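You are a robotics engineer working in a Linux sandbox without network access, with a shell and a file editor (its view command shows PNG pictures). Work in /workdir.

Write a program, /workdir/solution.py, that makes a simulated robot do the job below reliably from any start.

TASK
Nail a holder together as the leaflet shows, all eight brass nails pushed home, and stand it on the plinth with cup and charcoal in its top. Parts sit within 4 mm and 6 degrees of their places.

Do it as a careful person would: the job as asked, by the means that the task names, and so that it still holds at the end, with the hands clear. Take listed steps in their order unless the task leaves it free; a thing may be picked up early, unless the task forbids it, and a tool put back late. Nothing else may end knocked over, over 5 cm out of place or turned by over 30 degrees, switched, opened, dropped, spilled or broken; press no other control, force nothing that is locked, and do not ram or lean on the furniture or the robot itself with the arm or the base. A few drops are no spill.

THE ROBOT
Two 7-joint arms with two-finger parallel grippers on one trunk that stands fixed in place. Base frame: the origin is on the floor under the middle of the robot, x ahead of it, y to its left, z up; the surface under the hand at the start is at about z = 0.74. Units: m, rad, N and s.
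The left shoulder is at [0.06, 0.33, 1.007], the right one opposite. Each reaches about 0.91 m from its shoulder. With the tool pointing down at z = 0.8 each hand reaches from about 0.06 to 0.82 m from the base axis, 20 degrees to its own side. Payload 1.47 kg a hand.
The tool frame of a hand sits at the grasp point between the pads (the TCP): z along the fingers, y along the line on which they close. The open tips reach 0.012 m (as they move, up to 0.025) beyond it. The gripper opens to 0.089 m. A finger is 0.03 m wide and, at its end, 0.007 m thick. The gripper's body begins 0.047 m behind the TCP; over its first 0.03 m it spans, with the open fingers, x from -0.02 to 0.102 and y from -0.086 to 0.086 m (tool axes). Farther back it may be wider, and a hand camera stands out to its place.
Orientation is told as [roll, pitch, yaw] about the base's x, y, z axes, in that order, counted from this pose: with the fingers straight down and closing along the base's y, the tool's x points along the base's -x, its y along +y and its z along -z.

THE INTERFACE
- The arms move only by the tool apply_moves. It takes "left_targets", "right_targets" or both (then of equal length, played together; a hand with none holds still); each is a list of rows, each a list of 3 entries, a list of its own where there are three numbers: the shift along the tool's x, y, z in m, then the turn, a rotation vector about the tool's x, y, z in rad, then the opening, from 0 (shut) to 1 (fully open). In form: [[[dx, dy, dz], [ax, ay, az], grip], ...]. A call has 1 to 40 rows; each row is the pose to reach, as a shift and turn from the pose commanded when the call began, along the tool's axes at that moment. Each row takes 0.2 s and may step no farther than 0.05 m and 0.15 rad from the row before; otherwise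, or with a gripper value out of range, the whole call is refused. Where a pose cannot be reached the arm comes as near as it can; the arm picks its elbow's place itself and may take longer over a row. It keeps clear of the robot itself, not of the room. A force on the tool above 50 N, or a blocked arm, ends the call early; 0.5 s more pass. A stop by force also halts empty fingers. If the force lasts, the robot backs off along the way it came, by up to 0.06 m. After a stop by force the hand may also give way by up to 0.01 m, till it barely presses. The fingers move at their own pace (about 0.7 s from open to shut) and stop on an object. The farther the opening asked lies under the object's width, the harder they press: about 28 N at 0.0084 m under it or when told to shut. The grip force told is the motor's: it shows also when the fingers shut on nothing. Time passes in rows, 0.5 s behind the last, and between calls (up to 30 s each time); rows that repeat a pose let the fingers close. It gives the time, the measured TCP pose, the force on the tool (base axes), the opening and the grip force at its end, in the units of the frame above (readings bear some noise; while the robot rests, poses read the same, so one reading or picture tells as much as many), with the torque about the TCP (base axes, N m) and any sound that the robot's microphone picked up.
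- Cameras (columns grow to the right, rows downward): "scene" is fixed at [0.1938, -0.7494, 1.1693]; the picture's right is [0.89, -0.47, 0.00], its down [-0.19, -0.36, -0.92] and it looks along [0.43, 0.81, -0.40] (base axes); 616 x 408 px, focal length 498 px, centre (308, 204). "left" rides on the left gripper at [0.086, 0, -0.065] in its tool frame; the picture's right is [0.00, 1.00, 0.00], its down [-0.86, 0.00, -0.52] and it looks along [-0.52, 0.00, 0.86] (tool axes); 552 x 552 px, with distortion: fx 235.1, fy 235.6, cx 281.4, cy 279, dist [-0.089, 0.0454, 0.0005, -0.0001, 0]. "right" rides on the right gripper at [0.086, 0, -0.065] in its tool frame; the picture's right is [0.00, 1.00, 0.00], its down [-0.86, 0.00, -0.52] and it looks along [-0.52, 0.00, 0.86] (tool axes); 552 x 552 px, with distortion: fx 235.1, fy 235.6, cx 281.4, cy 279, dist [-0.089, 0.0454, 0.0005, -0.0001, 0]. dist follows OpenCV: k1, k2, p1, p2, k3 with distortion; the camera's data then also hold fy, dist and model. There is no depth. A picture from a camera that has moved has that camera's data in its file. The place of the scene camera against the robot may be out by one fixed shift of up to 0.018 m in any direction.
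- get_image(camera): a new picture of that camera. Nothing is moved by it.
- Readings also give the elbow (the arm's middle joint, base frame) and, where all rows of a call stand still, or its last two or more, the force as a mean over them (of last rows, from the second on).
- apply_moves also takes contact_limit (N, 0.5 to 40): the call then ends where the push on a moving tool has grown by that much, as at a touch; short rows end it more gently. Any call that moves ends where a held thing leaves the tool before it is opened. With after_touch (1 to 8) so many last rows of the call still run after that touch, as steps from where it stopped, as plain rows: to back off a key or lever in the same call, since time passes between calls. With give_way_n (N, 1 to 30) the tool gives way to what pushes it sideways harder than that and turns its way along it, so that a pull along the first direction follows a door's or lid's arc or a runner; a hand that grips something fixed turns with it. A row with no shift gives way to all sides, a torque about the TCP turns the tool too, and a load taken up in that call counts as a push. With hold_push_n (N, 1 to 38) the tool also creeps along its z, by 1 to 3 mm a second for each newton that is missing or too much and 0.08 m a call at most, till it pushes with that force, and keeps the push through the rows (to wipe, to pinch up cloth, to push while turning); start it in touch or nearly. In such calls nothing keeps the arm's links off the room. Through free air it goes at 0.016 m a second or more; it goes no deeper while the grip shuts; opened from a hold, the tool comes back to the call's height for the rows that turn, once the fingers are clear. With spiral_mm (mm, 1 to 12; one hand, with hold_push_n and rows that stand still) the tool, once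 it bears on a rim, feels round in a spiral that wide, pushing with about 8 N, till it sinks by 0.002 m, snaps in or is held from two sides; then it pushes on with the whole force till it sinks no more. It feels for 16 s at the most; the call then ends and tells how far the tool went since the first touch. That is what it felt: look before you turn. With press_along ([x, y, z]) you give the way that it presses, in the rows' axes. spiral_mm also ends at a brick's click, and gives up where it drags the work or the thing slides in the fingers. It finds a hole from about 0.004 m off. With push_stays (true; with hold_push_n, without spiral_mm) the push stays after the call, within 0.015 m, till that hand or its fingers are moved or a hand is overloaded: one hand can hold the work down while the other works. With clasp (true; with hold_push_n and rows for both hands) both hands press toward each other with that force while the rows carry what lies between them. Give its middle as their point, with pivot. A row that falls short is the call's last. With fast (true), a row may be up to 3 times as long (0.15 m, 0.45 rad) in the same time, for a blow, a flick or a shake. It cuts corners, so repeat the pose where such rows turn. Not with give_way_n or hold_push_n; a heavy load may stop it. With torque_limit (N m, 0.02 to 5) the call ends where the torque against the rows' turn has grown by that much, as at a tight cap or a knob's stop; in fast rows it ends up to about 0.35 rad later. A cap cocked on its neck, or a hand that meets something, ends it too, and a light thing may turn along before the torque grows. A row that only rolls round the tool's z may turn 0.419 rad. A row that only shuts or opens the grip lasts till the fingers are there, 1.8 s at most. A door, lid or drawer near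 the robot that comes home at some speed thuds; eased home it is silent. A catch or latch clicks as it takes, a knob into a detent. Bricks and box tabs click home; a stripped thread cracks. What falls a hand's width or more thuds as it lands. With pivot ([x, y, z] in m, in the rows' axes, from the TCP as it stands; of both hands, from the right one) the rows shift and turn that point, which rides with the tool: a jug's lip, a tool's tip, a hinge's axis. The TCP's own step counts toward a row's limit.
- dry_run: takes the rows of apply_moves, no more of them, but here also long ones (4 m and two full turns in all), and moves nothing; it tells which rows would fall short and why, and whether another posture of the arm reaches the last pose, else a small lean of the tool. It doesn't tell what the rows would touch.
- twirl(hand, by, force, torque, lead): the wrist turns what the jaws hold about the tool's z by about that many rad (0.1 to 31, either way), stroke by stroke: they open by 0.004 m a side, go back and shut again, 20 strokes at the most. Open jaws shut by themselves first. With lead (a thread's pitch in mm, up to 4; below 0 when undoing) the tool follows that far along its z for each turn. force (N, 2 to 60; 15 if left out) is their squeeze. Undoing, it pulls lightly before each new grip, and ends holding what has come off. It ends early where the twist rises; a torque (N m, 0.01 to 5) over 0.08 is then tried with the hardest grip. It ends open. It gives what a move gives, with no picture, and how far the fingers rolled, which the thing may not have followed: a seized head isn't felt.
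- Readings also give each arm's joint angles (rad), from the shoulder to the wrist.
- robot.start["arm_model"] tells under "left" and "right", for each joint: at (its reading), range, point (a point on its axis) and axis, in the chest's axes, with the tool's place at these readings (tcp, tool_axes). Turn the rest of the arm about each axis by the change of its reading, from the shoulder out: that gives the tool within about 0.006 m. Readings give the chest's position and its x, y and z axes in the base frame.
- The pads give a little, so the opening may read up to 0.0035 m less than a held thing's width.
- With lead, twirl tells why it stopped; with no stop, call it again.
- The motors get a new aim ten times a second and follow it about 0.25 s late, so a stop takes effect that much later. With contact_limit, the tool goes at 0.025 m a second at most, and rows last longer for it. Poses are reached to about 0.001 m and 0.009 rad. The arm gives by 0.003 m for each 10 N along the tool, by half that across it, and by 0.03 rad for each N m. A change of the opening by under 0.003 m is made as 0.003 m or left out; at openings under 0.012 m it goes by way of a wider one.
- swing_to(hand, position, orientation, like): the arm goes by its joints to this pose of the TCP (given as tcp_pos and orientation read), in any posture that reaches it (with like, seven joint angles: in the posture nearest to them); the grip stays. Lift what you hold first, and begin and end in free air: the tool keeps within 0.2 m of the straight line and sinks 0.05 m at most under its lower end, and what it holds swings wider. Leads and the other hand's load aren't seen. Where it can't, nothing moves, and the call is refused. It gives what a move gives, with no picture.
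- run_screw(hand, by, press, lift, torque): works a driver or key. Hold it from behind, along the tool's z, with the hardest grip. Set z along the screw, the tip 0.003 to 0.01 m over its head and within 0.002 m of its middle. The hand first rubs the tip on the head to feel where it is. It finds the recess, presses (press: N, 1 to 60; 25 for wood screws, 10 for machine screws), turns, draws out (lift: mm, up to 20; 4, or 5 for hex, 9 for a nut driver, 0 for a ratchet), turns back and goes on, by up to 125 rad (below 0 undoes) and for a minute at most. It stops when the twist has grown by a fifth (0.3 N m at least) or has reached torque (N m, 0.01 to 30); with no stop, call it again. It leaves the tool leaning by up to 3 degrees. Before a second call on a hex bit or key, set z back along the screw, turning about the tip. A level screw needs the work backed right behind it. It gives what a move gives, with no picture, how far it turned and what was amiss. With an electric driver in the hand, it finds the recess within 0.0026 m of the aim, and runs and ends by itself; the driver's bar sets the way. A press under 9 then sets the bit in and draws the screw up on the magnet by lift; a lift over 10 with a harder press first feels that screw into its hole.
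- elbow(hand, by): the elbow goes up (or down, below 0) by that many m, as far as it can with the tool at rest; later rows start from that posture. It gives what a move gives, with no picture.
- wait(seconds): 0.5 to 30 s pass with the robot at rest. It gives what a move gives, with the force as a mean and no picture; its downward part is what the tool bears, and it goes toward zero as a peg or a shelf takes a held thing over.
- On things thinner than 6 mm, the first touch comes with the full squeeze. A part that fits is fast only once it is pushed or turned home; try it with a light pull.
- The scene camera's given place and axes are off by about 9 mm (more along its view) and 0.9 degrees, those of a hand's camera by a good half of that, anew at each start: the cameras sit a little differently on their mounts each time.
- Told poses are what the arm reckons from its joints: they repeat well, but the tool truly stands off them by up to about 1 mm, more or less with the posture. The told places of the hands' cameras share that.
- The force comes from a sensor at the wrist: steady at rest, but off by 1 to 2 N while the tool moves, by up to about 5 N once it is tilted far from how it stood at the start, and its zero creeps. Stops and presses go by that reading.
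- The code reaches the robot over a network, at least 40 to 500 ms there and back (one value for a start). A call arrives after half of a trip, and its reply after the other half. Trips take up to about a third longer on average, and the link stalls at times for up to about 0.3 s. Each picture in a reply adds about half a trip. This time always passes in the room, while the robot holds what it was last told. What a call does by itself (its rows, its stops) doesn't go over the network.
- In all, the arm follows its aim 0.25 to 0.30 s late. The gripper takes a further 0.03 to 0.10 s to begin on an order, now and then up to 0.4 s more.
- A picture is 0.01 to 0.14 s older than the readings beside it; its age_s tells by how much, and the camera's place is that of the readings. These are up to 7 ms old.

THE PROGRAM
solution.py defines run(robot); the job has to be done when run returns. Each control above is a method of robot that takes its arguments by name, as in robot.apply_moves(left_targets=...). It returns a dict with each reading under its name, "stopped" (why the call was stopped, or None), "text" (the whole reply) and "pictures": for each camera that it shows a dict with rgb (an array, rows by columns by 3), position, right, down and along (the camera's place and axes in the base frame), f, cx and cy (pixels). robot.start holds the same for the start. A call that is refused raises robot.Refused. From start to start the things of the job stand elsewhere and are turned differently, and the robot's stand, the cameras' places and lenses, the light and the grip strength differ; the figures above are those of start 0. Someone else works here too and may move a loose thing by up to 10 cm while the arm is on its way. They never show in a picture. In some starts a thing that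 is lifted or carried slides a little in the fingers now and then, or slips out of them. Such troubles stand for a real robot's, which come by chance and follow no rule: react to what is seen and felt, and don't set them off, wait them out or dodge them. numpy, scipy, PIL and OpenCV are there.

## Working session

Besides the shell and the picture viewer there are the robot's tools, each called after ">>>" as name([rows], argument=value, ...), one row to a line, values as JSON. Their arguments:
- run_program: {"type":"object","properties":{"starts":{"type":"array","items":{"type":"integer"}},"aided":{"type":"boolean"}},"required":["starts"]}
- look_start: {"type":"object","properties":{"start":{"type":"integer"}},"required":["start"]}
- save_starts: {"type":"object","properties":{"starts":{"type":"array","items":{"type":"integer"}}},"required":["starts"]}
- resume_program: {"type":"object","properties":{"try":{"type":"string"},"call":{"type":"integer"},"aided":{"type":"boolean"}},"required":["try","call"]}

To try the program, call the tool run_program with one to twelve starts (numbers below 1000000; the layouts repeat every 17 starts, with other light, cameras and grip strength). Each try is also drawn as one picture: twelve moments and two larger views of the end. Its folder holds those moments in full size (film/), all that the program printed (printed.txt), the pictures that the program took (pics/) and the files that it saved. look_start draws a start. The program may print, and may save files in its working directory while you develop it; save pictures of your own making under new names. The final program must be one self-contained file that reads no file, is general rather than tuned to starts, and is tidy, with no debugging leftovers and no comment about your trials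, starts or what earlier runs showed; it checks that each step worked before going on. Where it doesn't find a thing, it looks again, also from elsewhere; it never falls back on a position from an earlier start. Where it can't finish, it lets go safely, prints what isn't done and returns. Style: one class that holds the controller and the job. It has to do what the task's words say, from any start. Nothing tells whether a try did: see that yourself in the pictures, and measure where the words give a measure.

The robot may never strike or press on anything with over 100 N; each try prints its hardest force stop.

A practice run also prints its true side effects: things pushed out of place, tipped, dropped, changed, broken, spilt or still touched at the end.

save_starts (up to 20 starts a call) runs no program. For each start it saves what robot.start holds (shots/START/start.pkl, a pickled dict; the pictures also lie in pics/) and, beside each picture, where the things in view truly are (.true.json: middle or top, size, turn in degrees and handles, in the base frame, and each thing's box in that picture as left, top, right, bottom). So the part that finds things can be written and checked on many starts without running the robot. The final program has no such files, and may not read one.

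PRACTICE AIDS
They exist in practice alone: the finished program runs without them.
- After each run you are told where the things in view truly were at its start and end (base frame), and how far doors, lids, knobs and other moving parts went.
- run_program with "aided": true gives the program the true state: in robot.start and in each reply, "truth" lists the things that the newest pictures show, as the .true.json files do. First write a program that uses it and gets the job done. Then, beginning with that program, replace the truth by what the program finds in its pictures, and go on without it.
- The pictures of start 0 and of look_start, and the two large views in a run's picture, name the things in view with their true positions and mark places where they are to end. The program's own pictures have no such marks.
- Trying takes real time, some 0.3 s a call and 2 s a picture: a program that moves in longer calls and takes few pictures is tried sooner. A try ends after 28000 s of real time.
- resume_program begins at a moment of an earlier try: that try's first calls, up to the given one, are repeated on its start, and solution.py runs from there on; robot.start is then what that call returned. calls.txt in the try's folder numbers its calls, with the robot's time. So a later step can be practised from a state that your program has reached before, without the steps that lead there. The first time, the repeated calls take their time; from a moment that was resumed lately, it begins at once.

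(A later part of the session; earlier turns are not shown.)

View /workdir/tmp/m.png

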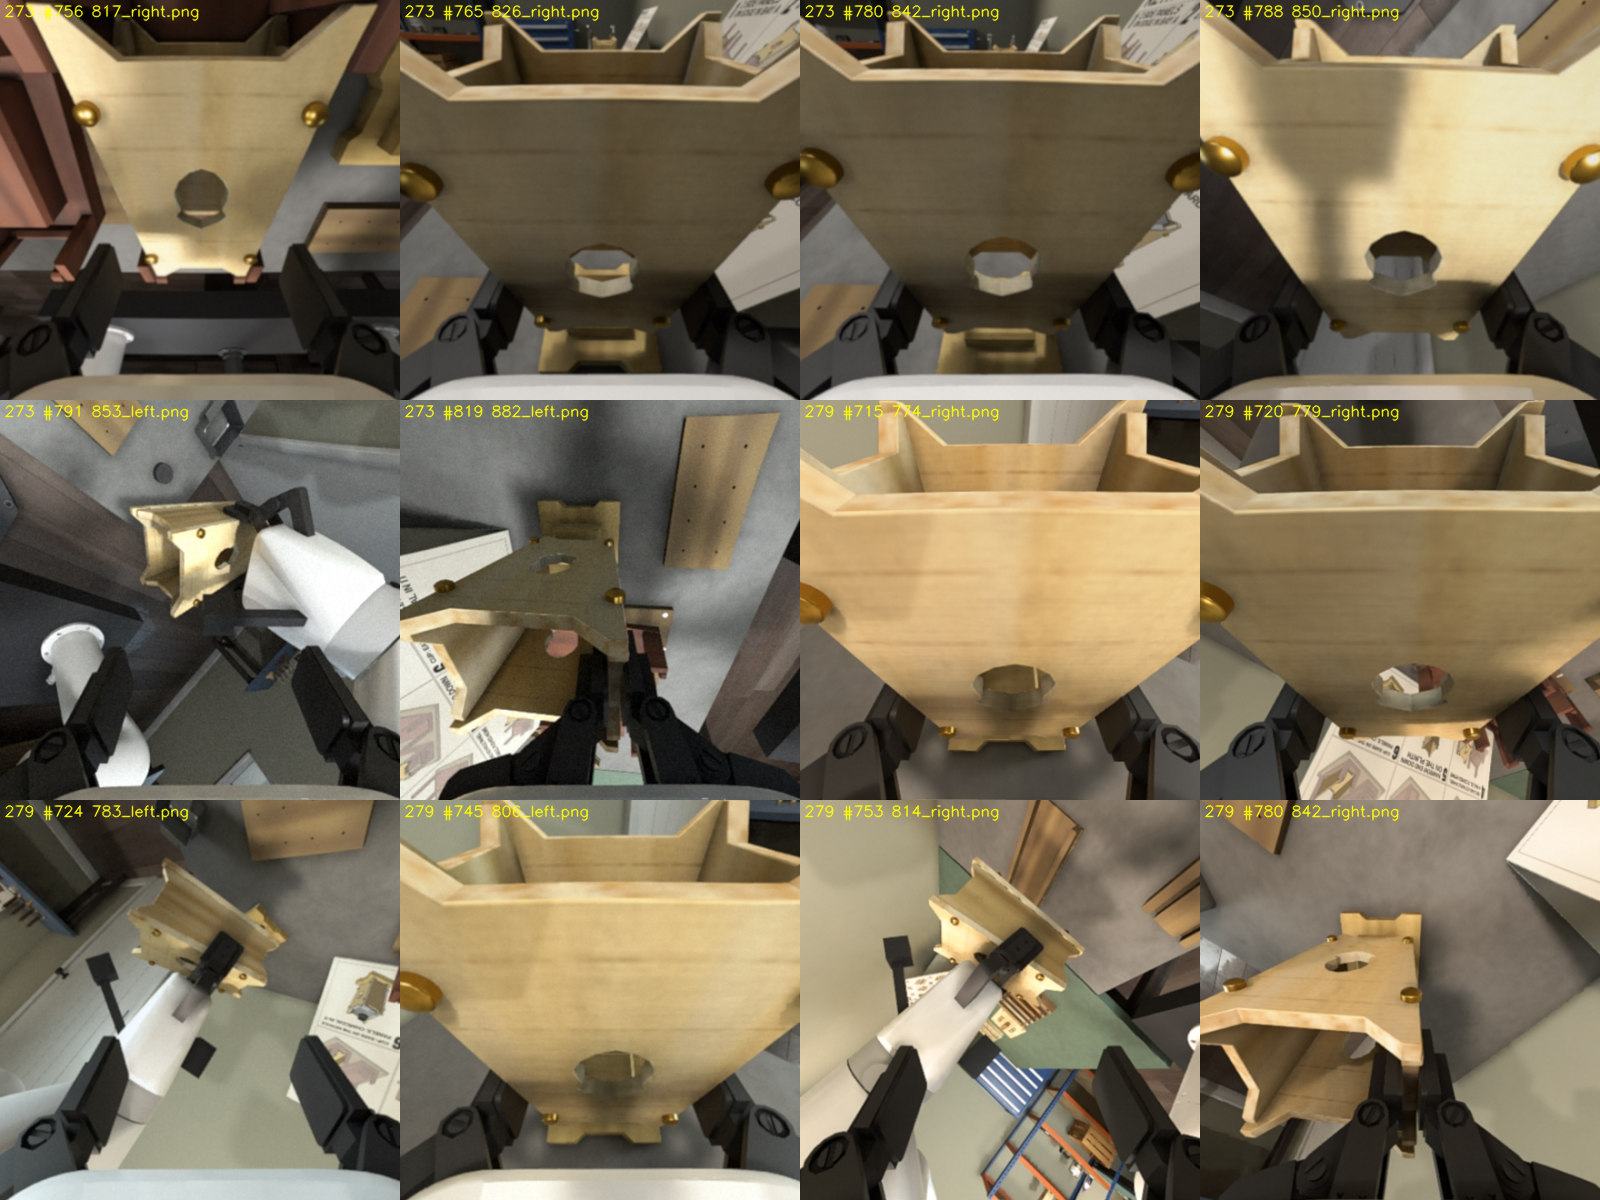

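```bash
cd /workdir; for f in $(grep -l "holder doesn't come to rest" runs/03[0-9]_*/log.txt runs/04*/log.txt); do echo == $f; sed -n '/STEP stand the holder/,/STEP hang/p' $f | grep -vE "\. (swing|pic)" | cut -c1-190 | head -34; done
```

```text
== runs/034_start74/log.txt
#618 1164s === STEP stand the holder on the plinth
#618 1164s fetch holder right 1.1 g9 right 2.2 g9
#621 1172s   . move r <[412.7 -5.1 868] [0.3 -20.5 -180]> e [-0.1 -0.6 0.1] F [0.2 0.5 -0.2] w 88.3 0.2
#622 1172s refit holder 0.6397 <[434.5 -4.9 801.8] [-0.1 0.3 0.1]> by [0.9054 -0.2342 -0.5528] [0.0749 0.0128 0.1055] 14
#623 1173s   . move r <[414.2 -5 867.8] [0.3 -20.5 179.9]> e [0.5 -0.2 0.4] F [0 0.8 -0.2] w 88.3 0.1
#624 1176s   . move r <[413.9 -5 827.2] [0.3 -20.5 -180]> e [0.2 -0.2 -0.2] F [0 0.7 -0.6] w 88.3 0.1
#625 1177s   . move r <[413.9 -5 827.3] [0.3 -20.5 -180]> e [0.2 -0.2 -0.1] F [0.4 0.3 0.3] w 82.2 21.6
#626 1182s   . move r <[413.1 -5 922.4] [0.3 -20.5 -180]> e [-0.6 -0.2 0] F [-0.1 0.7 -1.7] w 82.2 21.9
#627 1183s   . move r <[413.8 -4.9 937.3] [0.2 -20.4 179.9]> e [0.1 -0.1 -0.1] F [0.4 0.4 -2] w 82.2 21.5
#631 1192s   . move r <[429.9 -188.8 855.7] [0.3 69.9 -101.8]> e [0.4 -0.3 -0.3] F [0.3 0.1 -2] w 82.2 22
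#632 1192s refit holder 0.5124 <[429.4 -169.2 888.1] [-91.7 -83.1 172.2]> by [8.7639 -4.5508 -10.0154] [0.0971 0.4634 -7.2243] 27
#632 1192s base shows 45
#632 1192s refit plinth 0.7942 <[434.7 -164.5 739.5] [0.1 0.1 77.8]> by [-0.1184 -0.8849 -0.743] [-0.0808 0.1454 -0.123] 6
#632 1192s TROUBLE FORCED plinth 
#632 1192s === STATE 632 trouble
#637 1203s   . move l <[420.4 299.6 959.7] [0 -0.1 -89.8]> e [0.4 -0.4 -0.3] F [-0.2 0.6 -0.1] w 88.7 0
#648 1215s found plinth 0.7882 <[434.7 -163.5 740] [0.1 0.1 78]> [0.79 0.79 0.37 0.26 0.19 0.18 0.31 0 0.75 0.75 0.75 0.75 0.75 0.75 0.75 0.75 0.75 0.75 0.75 0.01 0.75 0.33 0.75 0.02 0.33 0.
#651 1230s refit holder 0.4455 <[350.2 -552.6 996.7] [-0.2 -10.5 47.3]> by [-4.3932 -0.6355 5.8102] [-1.1249 -9.8294 4.9576] 53
#651 1230s fetch holder right 0.0 g276 right 3.2 g276
#654 1242s   . move r <[430.9 -182.9 844.5] [-18.9 68.3 -122.3]> e [0.2 -0.6 0.5] F [0.4 0.3 -1.5] w 82.2 21.9
#655 1242s refit holder 0.4951 <[436.1 -160.1 884] [-9.4 -89.7 87.4]> by [7.8524 -0.9379 1.3316] [-0.0483 -0.2707 -0.1953] 27
#655 1242s base shows 113
#655 1242s refit plinth 0.5214 <[430.6 -164.7 739.6] [0.1 0.2 78.7]> by [-4.1121 -1.2486 -0.3735] [-0.1014 -0.043 0.7132] 19
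#656 1244s   . move r <[429.8 -185.8 832.1] [-19.9 68.3 -123.2]> e [0.1 0.2 0.1] F [-0.1 1.1 -2.4] w 82.2 21.7
#657 1246s   . move r <[429.2 -185.7 808.5] [-19.4 68.6 -122.7]> e [-0.5 0.3 19] F [-0.3 0.4 -2.2] w 80 21.7 stopped in row 3 (right hand): CONTACT
#658 1247s   . move r <[429 -187 831.5] [-19.5 68.5 -122.7]> e [-0.7 -1 -0.5] F [-0.4 0.3 -2.3] w 79.7 22.2
#658 1247s TROUBLE the holder doesn't come to rest where it should 
#658 1247s === STATE 658 trouble
#659 1249s   . move r <[428.4 -186.3 851.5] [-19.5 68.5 -122.8]> e [-1.3 -0.3 -0.5] F [-0.3 0.6 -2.3] w 79.7 21.9
#664 1259s   . move l <[326.9 -179.5 1113.3] [26.3 -25.2 -110.9]> e [-0.3 0 0.5] F [0.4 0.3 -0.4] w 88.7 0.1
#665 1259s refit holder 0.3021 <[401.6 -286.1 984.3] [-16 -69.2 153]> by [-22.1542 2.8703 -31.9675] [-0.7377 49.8606 1.811] 53
#665 1259s fetch holder right 0.0 g276 left 0.8 g43
#666 1259s refit holder 0.575 <[382.1 -274.8 954] [0.7 -12.8 142.1]> by [-0.3659 -2.8881 -1.6107] [-0.2822 -7.499 0.2961] 27
#667 1266s   . move l <[326.9 -179.3 1112.9] [26.3 -25.2 -110.8]> e [-0.3 0.2 0.1] F [0.3 0.3 -0.2] w 22 0
== runs/036_start210/log.txt
#602 1385s === STEP stand the holder on the plinth
#602 1385s fetch holder right 1.1 g9 right 2.2 g9
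#605 1396s   . move r <[413.3 -4.2 867.1] [-0.4 -20.2 -179.8]> e [0.4 -0.1 0.3] F [-0.6 0.5 -0.1] w 88.4 0.1
#606 1396s refit holder 0.6699 <[433.6 -5.5 801.7] [0.5 0.1 -0.2]> by [-0.1367 -1.5814 0.4952] [0.103 -0.1456 -0.2647]
#607 1398s   . move r <[412.8 -5.3 867.2] [-0.4 -20.2 -179.8]> e [0.1 0.3 -0.1] F [-0.3 0.4 -0.1] w 88.4 0.1
#608 1402s   . move r <[412.9 -5.3 827.4] [-0.4 -20.2 -179.8]> e [0.2 0.3 0.1] F [-0.3 0.3 0.1] w 88.4 0
#609 1403s   . move r <[413 -5.3 827.8] [-0.4 -20.2 179.7]> e [0.3 0.3 0.5] F [-0.4 0.4 0.7] w 82 28
#610 1408s   . move r <[413.1 -6.3 927] [-0.4 -20.3 179.7]> e [0.4 -0.7 -0.3] F [-0.6 0.1 -1.7] w 82 28.1
#611 1410s   . move r <[412.6 -5.9 941.4] [-0.4 -20.3 179.7]> e [-0.1 -0.3 -0.9] F [-0.3 0.4 -2.1] w 82 27.8
#612 1415s refused 3 <[455.9 -141.8 885.8] [-38.7 45.1 -134.3]> [-1.3969 0.9677 1.4839 2.4634 0.0447 0.5961 -1.0805]
#616 1422s   . move r <[429.2 -189.5 856.1] [-0.8 70 -102.8]> e [0.3 0.1 0.3] F [-0.2 0.2 -1.6] w 82 28
#617 1422s refit holder 0.7448 <[435 -164.5 875.6] [-24.2 -89.6 102.1]> by [-1.1708 0.3977 0.0335] [-0.2532 -0.3599 -0.3634]
#617 1422s refit plinth 0.7311 <[433.9 -165.3 739.8] [0 0 77.2]> by [-0.5184 -1.0336 -0.0749] [0.0005 -0.0005 -0.6325]
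#618 1428s   . move r <[427.8 -190.5 852.2] [-1.8 70.5 -104.6]> e [0 -0.5 0.5] F [-0.2 0.1 -1.5] w 82 27.5
#619 1432s   . move r <[428 -189.4 812.2] [-1.2 70.6 -103.9]> e [0.2 0.6 3] F [-0.3 -0.6 7.3] w 81.6 27.9
#620 1434s   . move r <[427.5 -189.6 851.5] [-1.9 70.4 -104.7]> e [-0.3 0.4 -0.2] F [-0.2 0.3 -1.9] w 81.6 27.5
#620 1434s TROUBLE the holder doesn't come to rest where it should 
#620 1434s === STATE 620 trouble
#621 1435s   . move r <[427 -189.6 871.6] [-1.8 70.4 -104.6]> e [-0.8 0.4 -0.1] F [0.1 0.1 -1.6] w 81.6 27.9
#627 1447s   . move l <[420 299.9 959.5] [-0.1 -0.1 -90.2]> e [0 -0.1 -0.5] F [-0.4 0.6 0.9] w 88.8 0
#630 1456s   . move l <[354.6 -147.5 1075.2] [-43.4 -22.3 9.2]> e [0.3 0.8 0.1] F [0.3 1.6 -0.1] w 88.8 0
#631 1456s refit holder 0.6115 <[422 -269.3 942.6] [-0 -18.4 89.9]> by [3.7229 1.4784 -0.0847] [0.1076 -1.214 0.3904]
#631 1456s fetch holder right 0.0 g276 right 2.7 g276
#632 1480s   . move l <[353.8 -148.3 1105.6] [-43.3 -22.3 9.1]> e [-0.5 -0 0.5] F [0 1.5 0] w 88.8 0.1
#638 1493s   . move r <[426.6 -190 852.2] [-0.6 71.4 -103.3]> e [0.3 0.4 -0.4] F [-0.3 0.2 -1.5] w 81.6 28.5
#639 1493s refit holder 0.749 <[432.7 -165.7 874.7] [-12.8 -89 89.9]> by [-1.501 -1.3187 -0.7597] [-0.1987 -0.782 -0.3492]
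#639 1493s refit plinth 0.6483 <[432.9 -166.1 739] [0.1 0.1 77.6]> by [-0.9573 -0.8392 -0.8377] [-0.0677 0.1011 0.4369]
#640 1498s   . move r <[426.7 -189.7 847.1] [-1.7 72.1 -103.8]> e [-0.5 0.3 -0.5] F [-0.5 0.5 -1.7] w 81.6 27.9
#641 1503s   . move r <[427.7 -189.6 812.1] [-1.2 72.2 -103.4]> e [0.5 0.4 7] F [-0.2 0.2 0.4] w 81.6 28 stopped in row 11 (right hand): CONTACT
#642 1504s   . move r <[427.2 -189.9 812] [-1.3 72.2 -103.4]> e [0 0.1 -0.1] F [0.3 1 0] w 81.6 27.9
#643 1505s   . move r <[427.2 -189.9 812] [-1.3 72.2 -103.4]> e [0 0.1 -0.1] F [-0.3 0.2 0.2] w 88.8 0
#644 1509s   . move r <[412 -259.8 834.8] [-1.3 72.1 -103.5]> e [-0.3 0 -0.2] F [-0.3 0.5 0.2] w 88.8 0.1
#645 1509s refit plinth 0.8761 <[433.1 -164.6 738.7] [0.2 0.1 77.3]> by [0.1399 1.4786 -0.234] [0.0297 0.1355 -0.303]
#645 1509s sits holder 0.7243 <[0.2 0.8 1.3] [0.2 -0.2 0.1]>
== runs/043_start251/log.txt
#705 1254s === STEP stand the holder on the plinth
#705 1254s fetch holder left 0.0 g1 right 0.0 g29
#706 1258s   . move l <[420 169.9 960.2] [0 0 -134.9]> e [0 -0.1 0.2] F [1 -0.5 -0.1] w 88.8 0.1
#708 1260s   . move l <[556.9 145.1 865] [-0.1 -0.1 179.6]> e [0.6 -0.3 0.6] F [1 -0.4 0] w 88.8 0.1
#709 1260s refit holder 0.8029 <[583 145 801] [-0.1 0.1 -0.5]> by [0.7803 -0.1049 -0.4223] [-0.0015 -0.0077 0.051]
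#710 1262s   . move l <[557.3 145.6 864.5] [-0.1 -0.1 179.5]> e [0.2 0.3 0.6] F [1.1 -0.6 0.2] w 88.8 0.2
#711 1265s   . move l <[557.2 145.5 824.2] [-0.1 -0.1 179.5]> e [0.1 0.2 0.3] F [0.8 0 0.2] w 88.8 0
#712 1266s   . move l <[557.3 145.4 824.4] [-0.1 -0.1 179.5]> e [0.2 0.1 0.5] F [0.3 0.2 1.1] w 80.4 27.6
#713 1270s   . move l <[557.5 144.8 924.5] [0 -0.2 179.5]> e [0.4 -0.5 0.6] F [0.9 -0.1 -1.7] w 80.4 27.7
#714 1270s refit holder 0.7521 <[583.1 144.5 901.1] [-0.2 0.2 -0.4]> by [-0.0902 0.0439 -0.0989] [-0.1706 0.0583 -0.0503]
#715 1275s   . move r <[562.3 -127.7 877.6] [-4.3 11.2 179.5]> e [0.3 0.2 -0.1] F [0.6 -0.8 0] w 21.6 0.1
#717 1278s   . move l <[557.2 145.7 938.8] [-0.1 -0.3 179.5]> e [0.1 0.4 -0.1] F [1.1 -0.2 -1.9] w 80.4 28
#722 1285s   . move r <[469.7 -313.5 945.8] [-24.9 -42.6 131.9]> e [0.3 -0 -0.7] F [0.8 -0.2 0] w 21.6 0.1
#723 1285s refit holder 0.6812 <[489.6 -199.7 870.1] [20.3 -43.7 -75.8]> by [0.3936 -0.2534 -0.4579] [0.0913 -0.2027 -0.4747]
#724 1295s   . move r <[471.7 -313.3 947.2] [-24.9 -42.5 132.4]> e [0.3 -0.1 -0.4] F [0.6 -0.5 0.3] w 21.6 0.1
#725 1299s   . move r <[464.8 -265.1 903.8] [-24.9 -42.5 132.4]> e [0.4 -0 -0.2] F [0.7 0 0] w 21.6 0.1
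#726 1300s   . move r <[464.7 -265.2 903.7] [-24.8 -42.5 132.3]> e [0.3 -0.1 -0.3] F [0.6 -0.2 0.2] w 7.6 27.7
#727 1301s   . move l <[473.9 -168.9 867.7] [-20.8 44.1 103.6]> e [0.8 -0.2 0.4] F [1.4 -0.2 0.1] w 88.8 0
#728 1302s   . move l <[437.8 -130 914] [-21 43.9 103.4]> e [-0.3 0.4 -0.3] F [1.3 -0.1 0] w 88.8 0.1
#732 1311s   . move r <[571.4 5.2 942] [-4.8 -0.4 80.2]> e [-0.4 0.4 0.6] F [0.3 -0.7 -1.8] w 7.6 28.3
#733 1311s refit holder 0.6258 <[614.9 -1.8 875.6] [-15.4 -89.5 -84.7]> by [0.3992 -0.6605 1.804] [-0.1919 -0.0262 0.3793]
#733 1311s refit plinth 0.6834 <[613.9 -3.3 741] [0 -0.1 80.3]> by [-0.3814 -1.4688 0.954] [-0.0284 -0.0562 0.1252]
#734 1318s   . move r <[570.2 3.7 938.9] [-4.9 0.1 80.7]> e [-0 0 0] F [0.2 -0.8 -2.2] w 7.6 27.7
#735 1322s   . move r <[570.6 4.4 899.2] [-5 0.2 80.7]> e [0.4 0.7 2.8] F [-0.7 -1.4 2.5] w 7.6 27.6
#736 1323s   . move r <[569.9 3.9 938.6] [-4.9 0.1 80.7]> e [-0.3 0.2 -0.3] F [0.7 -0.8 -2.2] w 7.6 27.8
#736 1323s TROUBLE the holder doesn't come to rest where it should 
#736 1323s === STATE 736 trouble
#737 1324s   . move r <[570.4 3.3 958.6] [-4.9 0.1 80.7]> e [0.2 -0.4 -0.3] F [0.5 -1 -2] w 7.6 28
#741 1331s   . move l <[363.5 -154.2 1044] [-43 -23.5 9.4]> e [-0 0.4 -0.3] F [1.4 -0.2 -0.4] w 88.8 0.1
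#742 1331s refit holder 0.7345 <[458.1 -299.4 891.2] [-87.8 -84.4 -3]> by [-0.184 0.5695 -0.9227] [-0.4552 -0.0786 0.1969]
#742 1331s fetch holder right 0.0 g276 right 0.2 g276
#743 1340s   . move l <[359.9 -149.7 1057.6] [-43 -23.5 9.4]> e [-0.4 -0.2 -0.4] F [1.4 -0.3 -0.1] w 88.8 0.1
#746 1347s   . move r <[569.8 3.3 942.9] [-5.3 0.3 80.8]> e [-0.5 -0.1 0.3] F [0.7 -0.9 -2.3] w 7.6 28.1
#747 1347s refit holder 0.6833 <[613.3 -4 877.4] [-127.3 -89.4 27.9]> by [0.0908 -0.0651 0.3916] [-0.4153 0.1957 -0.3537]
```

```bash
cd /workdir; cmp solution.py tmp/final_049.py && cmp solution.py runs/049_start271/solution.py && echo same; for s in 278 280 281 285 287 335 308 290 295 298 310 305; do ls -d runs/*_start$s 2>/dev/null; done
```

```text
same
```

>>> run_program(starts=[278,280,281,285,287,335,308,290,295,298,310,305])

```text
start 278: the program ran to its end; ended at 1947 s after 959 calls; force stops 0; side effects: none; picture: runs/056_start278/film.png
truly, at the start (base frame, m): small plinth middle [0.435, -0.163, 0.76], turned -102.0 degrees; drilled side panel middle [0.301, 0.376, 0.78], turned -105.0 degrees; drilled side panel middle [0.255, 0.388, 0.78], turned -105.0 degrees; drilled keyhole panel middle [0.439, 0.306, 0.764], turned -180.0 degrees; drilled keyhole panel middle [0.438, 0.431, 0.764], turned -180.0 degrees; tin cup middle [0.443, -0.294, 0.76], turned -149.0 degrees; charcoal tablet middle [0.274, -0.036, 0.748], turned -171.0 degrees; brass dome nail middle [0.229, -0.036, 0.744], turned 139.0 degrees; brass dome nail middle [0.28, -0.381, 0.744], turned 114.0 degrees; brass dome nail middle [0.619, -0.268, 0.744], turned 135.0 degrees; brass dome nail middle [0.315, -0.332, 0.744], turned 86.0 degrees; brass dome nail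 middle [0.247, 0.079, 0.744], turned -152.0 degrees; brass dome nail middle [0.264, 0.039, 0.744], turned 52.0 degrees; brass dome nail middle [0.299, -0.119, 0.744], turned 6.0 degrees; brass dome nail middle [0.366, -0.433, 0.744], turned -115.0 degrees; leaflet middle [0.648, 0.046, 0.873], turned -91.0 degrees
truly, at the end (base frame, m): small plinth middle [0.435, -0.163, 0.76], turned -102.0 degrees; drilled side panel middle [0.472, -0.172, 0.835], turned 167.0 degrees; drilled side panel middle [0.4, -0.155, 0.835], turned -13.0 degrees; drilled keyhole panel middle [0.429, -0.195, 0.836], turned 77.0 degrees; drilled keyhole panel middle [0.443, -0.132, 0.836], turned -103.0 degrees; tin cup middle [0.436, -0.164, 0.884], turned -103.0 degrees; charcoal tablet middle [0.436, -0.165, 0.876], turned 69.0 degrees; brass dome nail middle [0.469, -0.205, 0.885], turned -13.0 degrees; brass dome nail middle [0.398, -0.182, 0.785], turned -14.0 degrees; brass dome nail middle [0.462, -0.197, 0.785], turned -14.0 degrees; brass dome nail middle [0.388, -0.186, 0.885], turned 161.0 degrees; panel rest middle [0.439, 0.366, 0.75], turned -90.0 degrees; slotted block middle [0.278, 0.382, 0.754], turned -105.0 degrees; nail block middle [0.312, -0.22, 0.746], turned -90.0 degrees; leaflet middle [0.648, 0.046, 0.873], turned -91.0 degrees
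Setback: the nail 8 slipped out of the right hand.
Setback: the right hand met something.
Setback: the right hand met something.
Setback: the right hand met something.
Setback: the right hand met something.
Setback: the cup isn't where it was.
The holder is nailed together and stands on the plinth with cup and charcoal.

start 280: the program ran to its end; ended at 1620 s after 787 calls; force stops 0; side effects: none; picture: runs/056_start280/film.png
truly, at the start (base frame, m): small plinth middle [0.579, -0.049, 0.76], turned 25.0 degrees; drilled side panel middle [0.454, 0.499, 0.78], turned -98.0 degrees; drilled side panel middle [0.406, 0.506, 0.78], turned -98.0 degrees; drilled keyhole panel middle [0.622, 0.491, 0.764], turned -167.0 degrees; drilled keyhole panel middle [0.595, 0.613, 0.764], turned -167.0 degrees; tin cup middle [0.48, -0.244, 0.76], turned 152.0 degrees; charcoal tablet middle [0.663, -0.2, 0.748], turned 134.0 degrees; brass dome nail middle [0.384, -0.089, 0.744], turned 168.0 degrees; brass dome nail middle [0.408, 0.142, 0.744], turned 91.0 degrees; brass dome nail middle [0.579, -0.165, 0.744], turned -121.0 degrees; brass dome nail middle [0.395, 0.179, 0.744], turned -130.0 degrees; brass dome nail middle [0.396, -0.149, 0.744], turned -124.0 degrees; brass dome nail middle [0.468, 0.156, 0.744], turned 64.0 degrees; nail block middle [0.462, -0.07, 0.746], turned -90.0 degrees; leaflet middle [0.786, 0.197, 0.873], turned -90.0 degrees; slotted block middle [0.43, 0.503, 0.754], turned -98.0 degrees
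truly, at the end (base frame, m): small plinth middle [0.579, -0.049, 0.76], turned 25.0 degrees; drilled side panel middle [0.595, -0.083, 0.835], turned 115.0 degrees; drilled side panel middle [0.562, -0.016, 0.835], turned -64.0 degrees; drilled keyhole panel middle [0.549, -0.063, 0.836], turned 25.0 degrees; drilled keyhole panel middle [0.607, -0.036, 0.836], turned -155.0 degrees; tin cup middle [0.579, -0.05, 0.884], turned -155.0 degrees; charcoal tablet middle [0.58, -0.051, 0.876], turned 87.0 degrees; brass dome nail middle [0.54, -0.031, 0.785], turned -66.0 degrees; brass dome nail middle [0.569, -0.091, 0.785], turned -66.0 degrees; brass dome nail middle [0.567, -0.101, 0.885], turned -63.0 degrees; brass dome nail middle [0.531, -0.026, 0.885], turned -65.0 degrees; nail block middle [0.462, -0.07, 0.746], turned -90.0 degrees; panel rest middle [0.609, 0.55, 0.75], turned -77.0 degrees; leaflet middle [0.786, 0.197, 0.873], turned -90.0 degrees
truly, parts that move: light switch turns from -8 (shut) to 8 (open) degrees: 8 at the start, 8 to 8 on the way, 8 at the end
Setback: the left hand missed the nail 7.
Setback: the fallen nail 9 lies otherwise than it seemed.
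Setback: the cup isn't where it was.
The holder is nailed together and stands on the plinth with cup and charcoal.

start 281: the program ran to its end; ended at 1077 s after 461 calls; force stops 0; side effects: hj side1 on the floor; picture: runs/056_start281/film.png
truly, at the start (base frame, m): small plinth middle [0.553, -0.188, 0.76], turned -77.0 degrees; drilled side panel middle [0.414, 0.326, 0.78], turned -104.0 degrees; drilled side panel middle [0.367, 0.338, 0.78], turned -104.0 degrees; drilled keyhole panel middle [0.558, 0.344, 0.764], turned 170.0 degrees; drilled keyhole panel middle [0.58, 0.467, 0.764], turned 170.0 degrees; tin cup middle [0.642, -0.362, 0.76], turned 169.0 degrees; charcoal tablet middle [0.455, -0.393, 0.748], turned 168.0 degrees; brass dome nail middle [0.532, -0.338, 0.744], turned -128.0 degrees; brass dome nail middle [0.387, 0.049, 0.744], turned 7.0 degrees; brass dome nail middle [0.411, -0.363, 0.744], turned 56.0 degrees; brass dome nail middle [0.351, 0.01, 0.744], turned -23.0 degrees; brass dome nail middle [0.353, -0.35, 0.744], turned 29.0 degrees; brass dome nail middle [0.527, -0.28, 0.744], turned 38.0 degrees; brass dome nail middle [0.342, -0.306, 0.744], turned -82.0 degrees; brass dome nail middle [0.39, -0.083, 0.744], turned -47.0 degrees; leaflet middle [0.746, 0.04, 0.873], turned -90.0 degrees
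truly, at the end (base frame, m): small plinth middle [0.553, -0.188, 0.76], turned -77.0 degrees; drilled side panel middle [0.533, 0.183, 0.802], turned -175.0 degrees; drilled keyhole panel middle [0.558, 0.344, 0.764], turned 170.0 degrees; drilled keyhole panel middle [0.58, 0.467, 0.764], turned 170.0 degrees; tin cup middle [0.642, -0.362, 0.76], turned 169.0 degrees; charcoal tablet middle [0.455, -0.393, 0.748], turned 168.0 degrees; brass dome nail middle [0.532, -0.338, 0.744], turned -128.0 degrees; brass dome nail middle [0.387, 0.049, 0.744], turned 7.0 degrees; brass dome nail middle [0.411, -0.363, 0.744], turned 56.0 degrees; brass dome nail middle [0.351, 0.01, 0.744], turned -23.0 degrees; brass dome nail middle [0.353, -0.35, 0.744], turned 29.0 degrees; brass dome nail middle [0.527, -0.28, 0.744], turned 38.0 degrees; brass dome nail middle [0.342, -0.306, 0.744], turned -82.0 degrees; brass dome nail middle [0.39, -0.083, 0.744], turned -47.0 degrees; slotted block middle [0.39, 0.332, 0.754], turned -104.0 degrees; nail block middle [0.412, -0.22, 0.746], turned -90.0 degrees
Setback: the side panel 2 slipped out of the left hand.
Setback: the side panel 2 isn't to be seen.
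Setback: the side panel 2 isn't to be seen.
Setback: the side panel 2 isn't to be seen.
Setback: the side panel 2 isn't to be seen.
Setback: the side panel 2 isn't to be seen.
Setback: the left hand missed the side panel 2.
Setback: the side panel 2 isn't to be seen.
Setback: the side panel 2 isn't to be seen.
Setback: the side panel 2 isn't where it was.
Setback: the side panel 2 isn't where it was.
Setback: the right hand missed the side panel 2.
Stopped because the right hand missed the side panel 2. Not done: stand side panel 2 in bay A; lay keyhole panel 1 on; push nail 1 home in keyhole panel 1; push nail 2 home in keyhole panel 1; push nail 3 home in keyhole panel 1; push nail 4 home in keyhole panel 1; turn it over into bay B; lay keyhole panel 2 on; push nail 1 home in keyhole panel 2; push nail 2 home in keyhole panel 2; push nail 3 home in keyhole panel 2; push nail 4 home in keyhole panel 2; stand the holder on the plinth; hang the cup in the holder; lay the charcoal in the cup

start 285: the program ran to its end; ended at 1784 s after 861 calls; force stops 0; side effects: none; picture: runs/056_start285/film.png
truly, at the start (base frame, m): small plinth middle [0.615, -0.002, 0.76], turned -100.0 degrees; drilled side panel middle [0.464, 0.499, 0.78], turned -87.0 degrees; drilled side panel middle [0.416, 0.496, 0.78], turned -87.0 degrees; drilled keyhole panel middle [0.59, 0.445, 0.764], turned -178.0 degrees; drilled keyhole panel middle [0.586, 0.57, 0.764], turned -178.0 degrees; tin cup middle [0.614, -0.116, 0.76], turned -180.0 degrees; charcoal tablet middle [0.764, -0.184, 0.748], turned 31.0 degrees; brass dome nail middle [0.782, -0.084, 0.744], turned 75.0 degrees; brass dome nail middle [0.436, 0.034, 0.744], turned -126.0 degrees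; brass dome nail middle [0.533, -0.08, 0.744], turned 154.0 degrees; brass dome nail middle [0.41, -0.071, 0.744], turned -61.0 degrees; brass dome nail middle [0.438, 0.164, 0.744], turned 141.0 degrees; brass dome nail middle [0.514, 0.049, 0.744], turned -73.0 degrees; brass dome nail middle [0.374, -0.158, 0.744], turned 139.0 degrees; brass dome nail middle [0.645, -0.242, 0.744], turned -156.0 degrees; nail block middle [0.462, -0.07, 0.746], turned -90.0 degrees
truly, at the end (base frame, m): small plinth middle [0.615, -0.002, 0.76], turned -100.0 degrees; drilled side panel middle [0.578, 0.005, 0.835], turned -10.0 degrees; drilled keyhole panel middle [0.621, 0.03, 0.836], turned -100.0 degrees; drilled keyhole panel middle [0.61, -0.033, 0.836], turned 80.0 degrees; tin cup middle [0.616, -0.002, 0.884], turned -100.0 degrees; brass dome nail middle [0.662, 0.023, 0.885], turned 168.0 degrees; brass dome nail middle [0.653, 0.018, 0.785], turned -174.0 degrees; brass dome nail middle [0.587, 0.03, 0.785], turned -174.0 degrees; brass dome nail middle [0.58, 0.038, 0.885], turned -173.0 degrees; brass dome nail middle [0.578, -0.022, 0.785], turned -9.0 degrees; brass dome nail middle [0.644, -0.034, 0.785], turned 170.0 degrees; brass dome nail middle [0.568, -0.026, 0.885], turned -10.0 degrees; slotted block middle [0.44, 0.498, 0.754], turned -87.0 degrees; nail block middle [0.462, -0.07, 0.746], turned -90.0 degrees; panel rest middle [0.588, 0.505, 0.75], turned -88.0 degrees; leaflet middle [0.79, 0.203, 0.873], turned -89.0 degrees
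Setback: the nail 8 isn't where it was.
Setback: the right hand missed the fallen nail 9.
The holder is nailed together and stands on the plinth with cup and charcoal.

start 287: the program ran to its end; ended at 1682 s after 881 calls; force stops 0; side effects: none; picture: runs/056_start287/film.png
truly, at the start (base frame, m): small plinth middle [0.648, -0.163, 0.76], turned 37.0 degrees; drilled side panel middle [0.503, 0.39, 0.78], turned -67.0 degrees; drilled side panel middle [0.459, 0.371, 0.78], turned -67.0 degrees; drilled keyhole panel middle [0.664, 0.318, 0.764], turned -172.0 degrees; drilled keyhole panel middle [0.647, 0.442, 0.764], turned -172.0 degrees; tin cup middle [0.752, -0.343, 0.76], turned 5.0 degrees; charcoal tablet middle [0.603, -0.37, 0.748], turned -173.0 degrees; brass dome nail middle [0.536, -0.424, 0.744], turned 54.0 degrees; brass dome nail middle [0.467, 0.132, 0.744], turned -37.0 degrees; brass dome nail middle [0.673, -0.247, 0.744], turned -1.0 degrees; brass dome nail middle [0.555, -0.113, 0.744], turned -53.0 degrees; brass dome nail middle [0.441, 0.059, 0.744], turned 58.0 degrees; brass dome nail middle [0.505, -0.126, 0.743], turned -172.0 degrees; brass dome nail middle [0.456, -0.345, 0.744], turned 38.0 degrees; brass dome nail middle [0.414, -0.114, 0.744], turned 107.0 degrees; slotted block middle [0.481, 0.381, 0.754], turned -67.0 degrees
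truly, at the end (base frame, m): small plinth middle [0.647, -0.163, 0.76], turned 37.0 degrees; drilled side panel middle [0.669, -0.194, 0.835], turned 127.0 degrees; drilled side panel middle [0.623, -0.134, 0.835], turned -53.0 degrees; drilled keyhole panel middle [0.62, -0.184, 0.836], turned 37.0 degrees; drilled keyhole panel middle [0.671, -0.145, 0.836], turned -143.0 degrees; tin cup middle [0.647, -0.165, 0.884], turned 38.0 degrees; brass dome nail middle [0.645, -0.207, 0.785], turned 126.0 degrees; brass dome nail middle [0.605, -0.154, 0.785], turned -64.0 degrees; brass dome nail middle [0.595, -0.151, 0.885], turned 116.0 degrees; brass dome nail middle [0.645, -0.217, 0.885], turned -63.0 degrees; slotted block middle [0.481, 0.381, 0.754], turned -67.0 degrees; nail block middle [0.506, -0.211, 0.746], turned -84.0 degrees; panel rest middle [0.656, 0.377, 0.75], turned -82.0 degrees
Setback: the nail 5 slipped out of the left hand.
Setback: the nail 2 isn't where it was.
Setback: the fallen nail 9 slipped out of the right hand.
The holder is nailed together and stands on the plinth with cup and charcoal.

start 335: the program ran to its end; ended at 1747 s after 938 calls; force stops 0; side effects: none; picture: runs/056_start335/film.png
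truly, at the start (base frame, m): small plinth middle [0.742, -0.065, 0.76], turned 16.0 degrees; drilled side panel middle [0.61, 0.378, 0.78], turned -105.0 degrees; drilled side panel middle [0.564, 0.391, 0.78], turned -105.0 degrees; drilled keyhole panel middle [0.744, 0.429, 0.764], turned -172.0 degrees; drilled keyhole panel middle [0.727, 0.553, 0.764], turned -172.0 degrees; tin cup middle [0.9, -0.221, 0.76], turned 8.0 degrees; charcoal tablet middle [0.757, -0.245, 0.748], turned -87.0 degrees; slotted block middle [0.587, 0.384, 0.754], turned -105.0 degrees; nail block middle [0.612, -0.12, 0.746], turned -90.0 degrees
truly, at the end (base frame, m): small plinth middle [0.742, -0.065, 0.76], turned 16.0 degrees; drilled side panel middle [0.751, -0.1, 0.835], turned 106.0 degrees; drilled side panel middle [0.731, -0.029, 0.835], turned -75.0 degrees; drilled keyhole panel middle [0.71, -0.073, 0.836], turned 16.0 degrees; drilled keyhole panel middle [0.772, -0.056, 0.836], turned -164.0 degrees; tin cup middle [0.741, -0.063, 0.884], turned 15.0 degrees; charcoal tablet middle [0.741, -0.063, 0.876], turned -100.0 degrees; brass dome nail middle [0.698, -0.033, 0.885], turned -79.0 degrees; brass dome nail middle [0.721, -0.113, 0.885], turned 65.0 degrees; brass dome nail middle [0.707, -0.04, 0.785], turned 104.0 degrees; brass dome nail middle [0.725, -0.104, 0.785], turned -76.0 degrees; slotted block middle [0.586, 0.384, 0.754], turned -107.0 degrees; nail block middle [0.612, -0.12, 0.746], turned -90.0 degrees; panel rest middle [0.736, 0.489, 0.75], turned -82.0 degrees
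Setback: the nail block isn't to be seen.
Setback: the left hand missed the nail 8.
Setback: a nail leans too much in the fingers.
The holder is nailed together and stands on the plinth with cup and charcoal.

start 308: the program ran to its end; ended at 1628 s after 831 calls; force stops 0; side effects: none; picture: runs/056_start308/film.png
truly, at the start (base frame, m): small plinth middle [0.564, -0.067, 0.76], turned -80.0 degrees; drilled side panel middle [0.412, 0.458, 0.78], turned -72.0 degrees; drilled side panel middle [0.366, 0.443, 0.78], turned -72.0 degrees; drilled keyhole panel middle [0.55, 0.413, 0.764], turned 180.0 degrees; drilled keyhole panel middle [0.55, 0.538, 0.764], turned 180.0 degrees; tin cup middle [0.633, -0.209, 0.76], turned 63.0 degrees; charcoal tablet middle [0.546, -0.2, 0.748], turned -102.0 degrees; brass dome nail middle [0.384, 0.086, 0.744], turned 111.0 degrees; brass dome nail middle [0.345, 0.03, 0.744], turned 135.0 degrees; nail block middle [0.412, -0.12, 0.746], turned -90.0 degrees; slotted block middle [0.389, 0.451, 0.754], turned -72.0 degrees
truly, at the end (base frame, m): small plinth middle [0.564, -0.068, 0.76], turned -80.0 degrees; drilled side panel middle [0.6, -0.063, 0.835], turned -170.0 degrees; drilled side panel middle [0.527, -0.075, 0.835], turned 10.0 degrees; drilled keyhole panel middle [0.569, -0.101, 0.836], turned 100.0 degrees; drilled keyhole panel middle [0.558, -0.037, 0.836], turned -80.0 degrees; tin cup middle [0.564, -0.069, 0.884], turned 99.0 degrees; charcoal tablet middle [0.565, -0.069, 0.876], turned -64.0 degrees; brass dome nail middle [0.529, -0.108, 0.885], turned 10.0 degrees; brass dome nail middle [0.601, -0.089, 0.785], turned 9.0 degrees; brass dome nail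 middle [0.61, -0.094, 0.885], turned 10.0 degrees; slotted block middle [0.389, 0.45, 0.754], turned -73.0 degrees; nail block middle [0.412, -0.12, 0.746], turned -90.0 degrees; panel rest middle [0.55, 0.473, 0.75], turned -90.0 degrees; brass thumb nut middle [0.53, 0.8, 0.747], turned -90.0 degrees
Setback: the left hand met something.
Setback: the left hand missed the fallen nail 9.
The holder is nailed together and stands on the plinth with cup and charcoal.

start 290: the program ran to its end; ended at 1368 s after 740 calls; force stops 0; side effects: none; picture: runs/056_start290/film.png
truly, at the start (base frame, m): small plinth middle [0.607, -0.075, 0.76], turned -90.0 degrees; drilled side panel middle [0.441, 0.482, 0.78], turned -88.0 degrees; drilled side panel middle [0.393, 0.481, 0.78], turned -88.0 degrees; drilled keyhole panel middle [0.702, 0.436, 0.764], turned -152.0 degrees; drilled keyhole panel middle [0.642, 0.546, 0.764], turned -152.0 degrees; tin cup middle [0.574, -0.222, 0.76], turned 88.0 degrees; charcoal tablet middle [0.461, -0.274, 0.748], turned -50.0 degrees; brass dome nail middle [0.4, 0.079, 0.744], turned -108.0 degrees; brass dome nail middle [0.654, -0.25, 0.744], turned -133.0 degrees; brass dome nail middle [0.522, -0.311, 0.744], turned 138.0 degrees; brass dome nail middle [0.524, -0.069, 0.744], turned -119.0 degrees; brass dome nail middle [0.389, -0.226, 0.744], turned -62.0 degrees; brass dome nail middle [0.393, 0.031, 0.744], turned -4.0 degrees; brass dome nail middle [0.468, 0.051, 0.744], turned -33.0 degrees; nail block middle [0.462, -0.12, 0.746], turned -90.0 degrees
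truly, at the end (base frame, m): small plinth middle [0.607, -0.075, 0.76], turned -90.0 degrees; drilled side panel middle [0.568, -0.076, 0.835], turned 0.0 degrees; drilled side panel middle [0.644, -0.075, 0.835], turned -179.0 degrees; drilled keyhole panel middle [0.606, -0.044, 0.836], turned -90.0 degrees; drilled keyhole panel middle [0.606, -0.108, 0.836], turned 90.0 degrees; tin cup middle [0.606, -0.076, 0.884], turned 91.0 degrees; charcoal tablet middle [0.607, -0.077, 0.876], turned -97.0 degrees; brass dome nail middle [0.573, -0.049, 0.785], turned -179.0 degrees; brass dome nail middle [0.563, -0.043, 0.885], turned 179.0 degrees; brass dome nail middle [0.573, -0.102, 0.785], turned -179.0 degrees; brass dome nail middle [0.64, -0.102, 0.785], turned -101.0 degrees; slotted block middle [0.416, 0.481, 0.754], turned -88.0 degrees; nail block middle [0.462, -0.12, 0.746], turned -90.0 degrees; leaflet middle [0.798, 0.123, 0.873], turned -91.0 degrees
Setback: the nail 6 isn't where it was.
The holder is nailed together and stands on the plinth with cup and charcoal.

start 295: the program ran to its end; ended at 1428 s after 733 calls; force stops 0; side effects: none; picture: runs/056_start295/film.png
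truly, at the start (base frame, m): small plinth middle [0.435, -0.163, 0.76], turned -102.0 degrees; drilled side panel middle [0.301, 0.376, 0.78], turned -105.0 degrees; drilled side panel middle [0.255, 0.388, 0.78], turned -105.0 degrees; drilled keyhole panel middle [0.439, 0.306, 0.764], turned -180.0 degrees; drilled keyhole panel middle [0.438, 0.431, 0.764], turned -180.0 degrees; tin cup middle [0.443, -0.294, 0.76], turned -149.0 degrees; charcoal tablet middle [0.274, -0.036, 0.748], turned -171.0 degrees; brass dome nail middle [0.229, -0.036, 0.744], turned 139.0 degrees; brass dome nail middle [0.28, -0.381, 0.744], turned 114.0 degrees; brass dome nail middle [0.619, -0.268, 0.744], turned 135.0 degrees; brass dome nail middle [0.315, -0.332, 0.744], turned 86.0 degrees; brass dome nail middle [0.247, 0.079, 0.744], turned -152.0 degrees; brass dome nail middle [0.264, 0.039, 0.744], turned 52.0 degrees; brass dome nail middle [0.299, -0.119, 0.744], turned 6.0 degrees; brass dome nail middle [0.366, -0.433, 0.744], turned -115.0 degrees; leaflet middle [0.648, 0.046, 0.873], turned -91.0 degrees
truly, at the end (base frame, m): small plinth middle [0.435, -0.163, 0.76], turned -102.0 degrees; drilled side panel middle [0.472, -0.171, 0.835], turned 167.0 degrees; drilled side panel middle [0.399, -0.155, 0.835], turned -12.0 degrees; drilled keyhole panel middle [0.428, -0.194, 0.836], turned 78.0 degrees; drilled keyhole panel middle [0.442, -0.132, 0.836], turned -102.0 degrees; tin cup middle [0.437, -0.163, 0.884], turned -103.0 degrees; charcoal tablet middle [0.437, -0.164, 0.876], turned 133.0 degrees; brass dome nail middle [0.469, -0.204, 0.885], turned -13.0 degrees; brass dome nail middle [0.388, -0.186, 0.885], turned -2.0 degrees; panel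 rest middle [0.439, 0.365, 0.75], turned -89.0 degrees; slotted block middle [0.278, 0.382, 0.754], turned -105.0 degrees; nail block middle [0.312, -0.22, 0.746], turned -90.0 degrees; leaflet middle [0.648, 0.046, 0.873], turned -91.0 degrees
truly, parts that move: light switch turns from -8 (shut) to 8 (open) degrees: 8 at the start, 8 to 8 on the way, 8 at the end
Setback: the keyhole panel 1 slipped out of the left hand.
Setback: the nail 3 slipped out of the right hand.
The holder is nailed together and stands on the plinth with cup and charcoal.

start 298: the program ran to its end; ended at 1478 s after 762 calls; force stops 0; side effects: none; picture: runs/056_start298/film.png
truly, at the start (base frame, m): small plinth middle [0.553, -0.188, 0.76], turned -77.0 degrees; drilled side panel middle [0.414, 0.326, 0.78], turned -104.0 degrees; drilled side panel middle [0.367, 0.338, 0.78], turned -104.0 degrees; drilled keyhole panel middle [0.558, 0.344, 0.764], turned 170.0 degrees; drilled keyhole panel middle [0.58, 0.467, 0.764], turned 170.0 degrees; tin cup middle [0.642, -0.362, 0.76], turned 169.0 degrees; charcoal tablet middle [0.455, -0.393, 0.748], turned 168.0 degrees; brass dome nail middle [0.532, -0.338, 0.744], turned -128.0 degrees; brass dome nail middle [0.387, 0.049, 0.744], turned 7.0 degrees; brass dome nail middle [0.411, -0.363, 0.744], turned 56.0 degrees; brass dome nail middle [0.351, 0.01, 0.744], turned -23.0 degrees; brass dome nail middle [0.353, -0.35, 0.744], turned 29.0 degrees; brass dome nail middle [0.527, -0.28, 0.744], turned 38.0 degrees; brass dome nail middle [0.342, -0.306, 0.744], turned -82.0 degrees; brass dome nail middle [0.39, -0.083, 0.744], turned -47.0 degrees; nail block middle [0.412, -0.22, 0.746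], turned -90.0 degrees
truly, at the end (base frame, m): small plinth middle [0.553, -0.188, 0.76], turned -77.0 degrees; drilled side panel middle [0.59, -0.18, 0.835], turned -167.0 degrees; drilled side panel middle [0.517, -0.196, 0.835], turned 12.0 degrees; drilled keyhole panel middle [0.561, -0.219, 0.836], turned 102.0 degrees; drilled keyhole panel middle [0.547, -0.157, 0.836], turned -78.0 degrees; tin cup middle [0.552, -0.188, 0.884], turned -77.0 degrees; charcoal tablet middle [0.553, -0.188, 0.876], turned 145.0 degrees; brass dome nail middle [0.527, -0.221, 0.785], turned -166.0 degrees; brass dome nail middle [0.592, -0.207, 0.785], turned 11.0 degrees; brass dome nail middle [0.601, -0.211, 0.885], turned -165.0 degrees; brass dome nail middle [0.52, -0.229, 0.885], turned -168.0 degrees; slotted block middle [0.39, 0.332, 0.754], turned -105.0 degrees; panel rest middle [0.569, 0.403, 0.75], turned -100.0 degrees; nail block middle [0.412, -0.22, 0.746], turned -90.0 degrees; leaflet middle [0.746, 0.04, 0.873], turned -90.0 degrees
Setback: the nail 8 slipped out of the right hand.
Setback: the nail 7 slipped out of the right hand.
Setback: the nail 5 slipped out of the right hand.
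Setback: the charcoal slipped out of the right hand.
The holder is nailed together and stands on the plinth with cup and charcoal.

start 310: the program ran to its end; ended at 1323 s after 692 calls; force stops 0; side effects: none; picture: runs/056_start310/film.png
truly, at the start (base frame, m): small plinth middle [0.305, 0.037, 0.76], turned -8.0 degrees; drilled side panel middle [0.359, 0.286, 0.78], turned -99.0 degrees; drilled side panel middle [0.312, 0.294, 0.78], turned -99.0 degrees; drilled keyhole panel middle [0.498, 0.289, 0.764], turned 179.0 degrees; drilled keyhole panel middle [0.5, 0.414, 0.764], turned 179.0 degrees; tin cup middle [0.602, -0.26, 0.76], turned -100.0 degrees; charcoal tablet middle [0.302, -0.4, 0.748], turned -149.0 degrees; brass dome nail middle [0.527, -0.173, 0.744], turned -132.0 degrees; brass dome nail middle [0.291, -0.293, 0.744], turned -16.0 degrees; brass dome nail middle [0.439, -0.459, 0.744], turned 161.0 degrees; brass dome nail middle [0.533, -0.225, 0.744], turned 133.0 degrees; brass dome nail middle [0.47, -0.223, 0.744], turned 168.0 degrees; brass dome nail middle [0.441, -0.168, 0.744], turned -63.0 degrees; brass dome nail middle [0.441, -0.268, 0.744], turned 112.0 degrees; brass dome nail middle [0.668, -0.354, 0.744], turned 66.0 degrees; nail block middle [0.362, -0.27, 0.746], turned -90.0 degrees
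truly, at the end (base frame, m): small plinth middle [0.305, 0.037, 0.76], turned -8.0 degrees; drilled side panel middle [0.312, 0.074, 0.835], turned -98.0 degrees; drilled side panel middle [0.301, 0.0, 0.835], turned 82.0 degrees; drilled keyhole panel middle [0.338, 0.033, 0.836], turned 172.0 degrees; drilled keyhole panel middle [0.274, 0.041, 0.836], turned -8.0 degrees; tin cup middle [0.306, 0.038, 0.884], turned -7.0 degrees; charcoal tablet middle [0.305, 0.038, 0.876], turned -152.0 degrees; brass dome nail middle [0.333, -0.009, 0.885], turned 158.0 degrees; brass dome nail middle [0.345, 0.075, 0.885], turned 81.0 degrees; brass dome nail middle [0.337, 0.066, 0.785], turned 82.0 degrees; brass dome nail middle [0.328, 0.0, 0.785], turned 81.0 degrees; nail block middle [0.362, -0.27, 0.746], turned -90.0 degrees; slotted block middle [0.335, 0.29, 0.754], turned -99.0 degrees; panel rest middle [0.499, 0.349, 0.75], turned -91.0 degrees; leaflet middle [0.699, 0.044, 0.873], turned -89.0 degrees; brass thumb nut middle [0.48, 0.65, 0.747], turned -90.0 degrees
The holder is nailed together and stands on the plinth with cup and charcoal.

start 305: the program ran to its end; ended at 2023 s after 1012 calls; force stops 1, the hardest at 50 N; side effects: none; picture: runs/056_start305/film.png
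truly, at the start (base frame, m): small plinth middle [0.571, -0.371, 0.76], turned 79.0 degrees; drilled side panel middle [0.51, 0.314, 0.78], turned -79.0 degrees; drilled side panel middle [0.463, 0.305, 0.78], turned -79.0 degrees; drilled keyhole panel middle [0.709, 0.321, 0.764], turned -180.0 degrees; drilled keyhole panel middle [0.708, 0.446, 0.764], turned -180.0 degrees; tin cup middle [0.757, -0.342, 0.76], turned -25.0 degrees; charcoal tablet middle [0.465, -0.074, 0.748], turned -33.0 degrees; brass dome nail middle [0.48, 0.189, 0.744], turned -100.0 degrees; brass dome nail middle [0.474, 0.013, 0.744], turned 59.0 degrees; brass dome nail middle [0.426, -0.125, 0.744], turned 163.0 degrees; brass dome nail middle [0.433, -0.274, 0.744], turned -73.0 degrees; slotted block middle [0.487, 0.31, 0.754], turned -79.0 degrees; nail block middle [0.512, -0.22, 0.746], turned -90.0 degrees
truly, at the end (base frame, m): small plinth middle [0.571, -0.371, 0.76], turned 79.0 degrees; drilled side panel middle [0.607, -0.379, 0.835], turned 170.0 degrees; drilled side panel middle [0.534, -0.365, 0.835], turned -11.0 degrees; drilled keyhole panel middle [0.565, -0.404, 0.836], turned 79.0 degrees; drilled keyhole panel middle [0.577, -0.341, 0.836], turned -101.0 degrees; tin cup middle [0.571, -0.373, 0.884], turned 79.0 degrees; charcoal tablet middle [0.571, -0.373, 0.876], turned -56.0 degrees; brass dome nail middle [0.605, -0.412, 0.885], turned 169.0 degrees; brass dome nail middle [0.533, -0.392, 0.785], turned -11.0 degrees; brass dome nail middle [0.524, -0.397, 0.885], turned -11.0 degrees; brass dome nail middle [0.598, -0.405, 0.785], turned -12.0 degrees; slotted block middle [0.486, 0.309, 0.754], turned -79.0 degrees; nail block middle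 [0.512, -0.22, 0.746], turned -90.0 degrees; panel rest middle [0.709, 0.381, 0.75], turned -90.0 degrees
Setback: the right hand missed the nail 4.
Setback: the fallen nail 9 lies otherwise than it seemed.
Setback: the fallen nail 9 lies otherwise than it seemed.
Setback: there is no way to hold the fallen nail 15.
The holder is nailed together and stands on the plinth with cup and charcoal.
```

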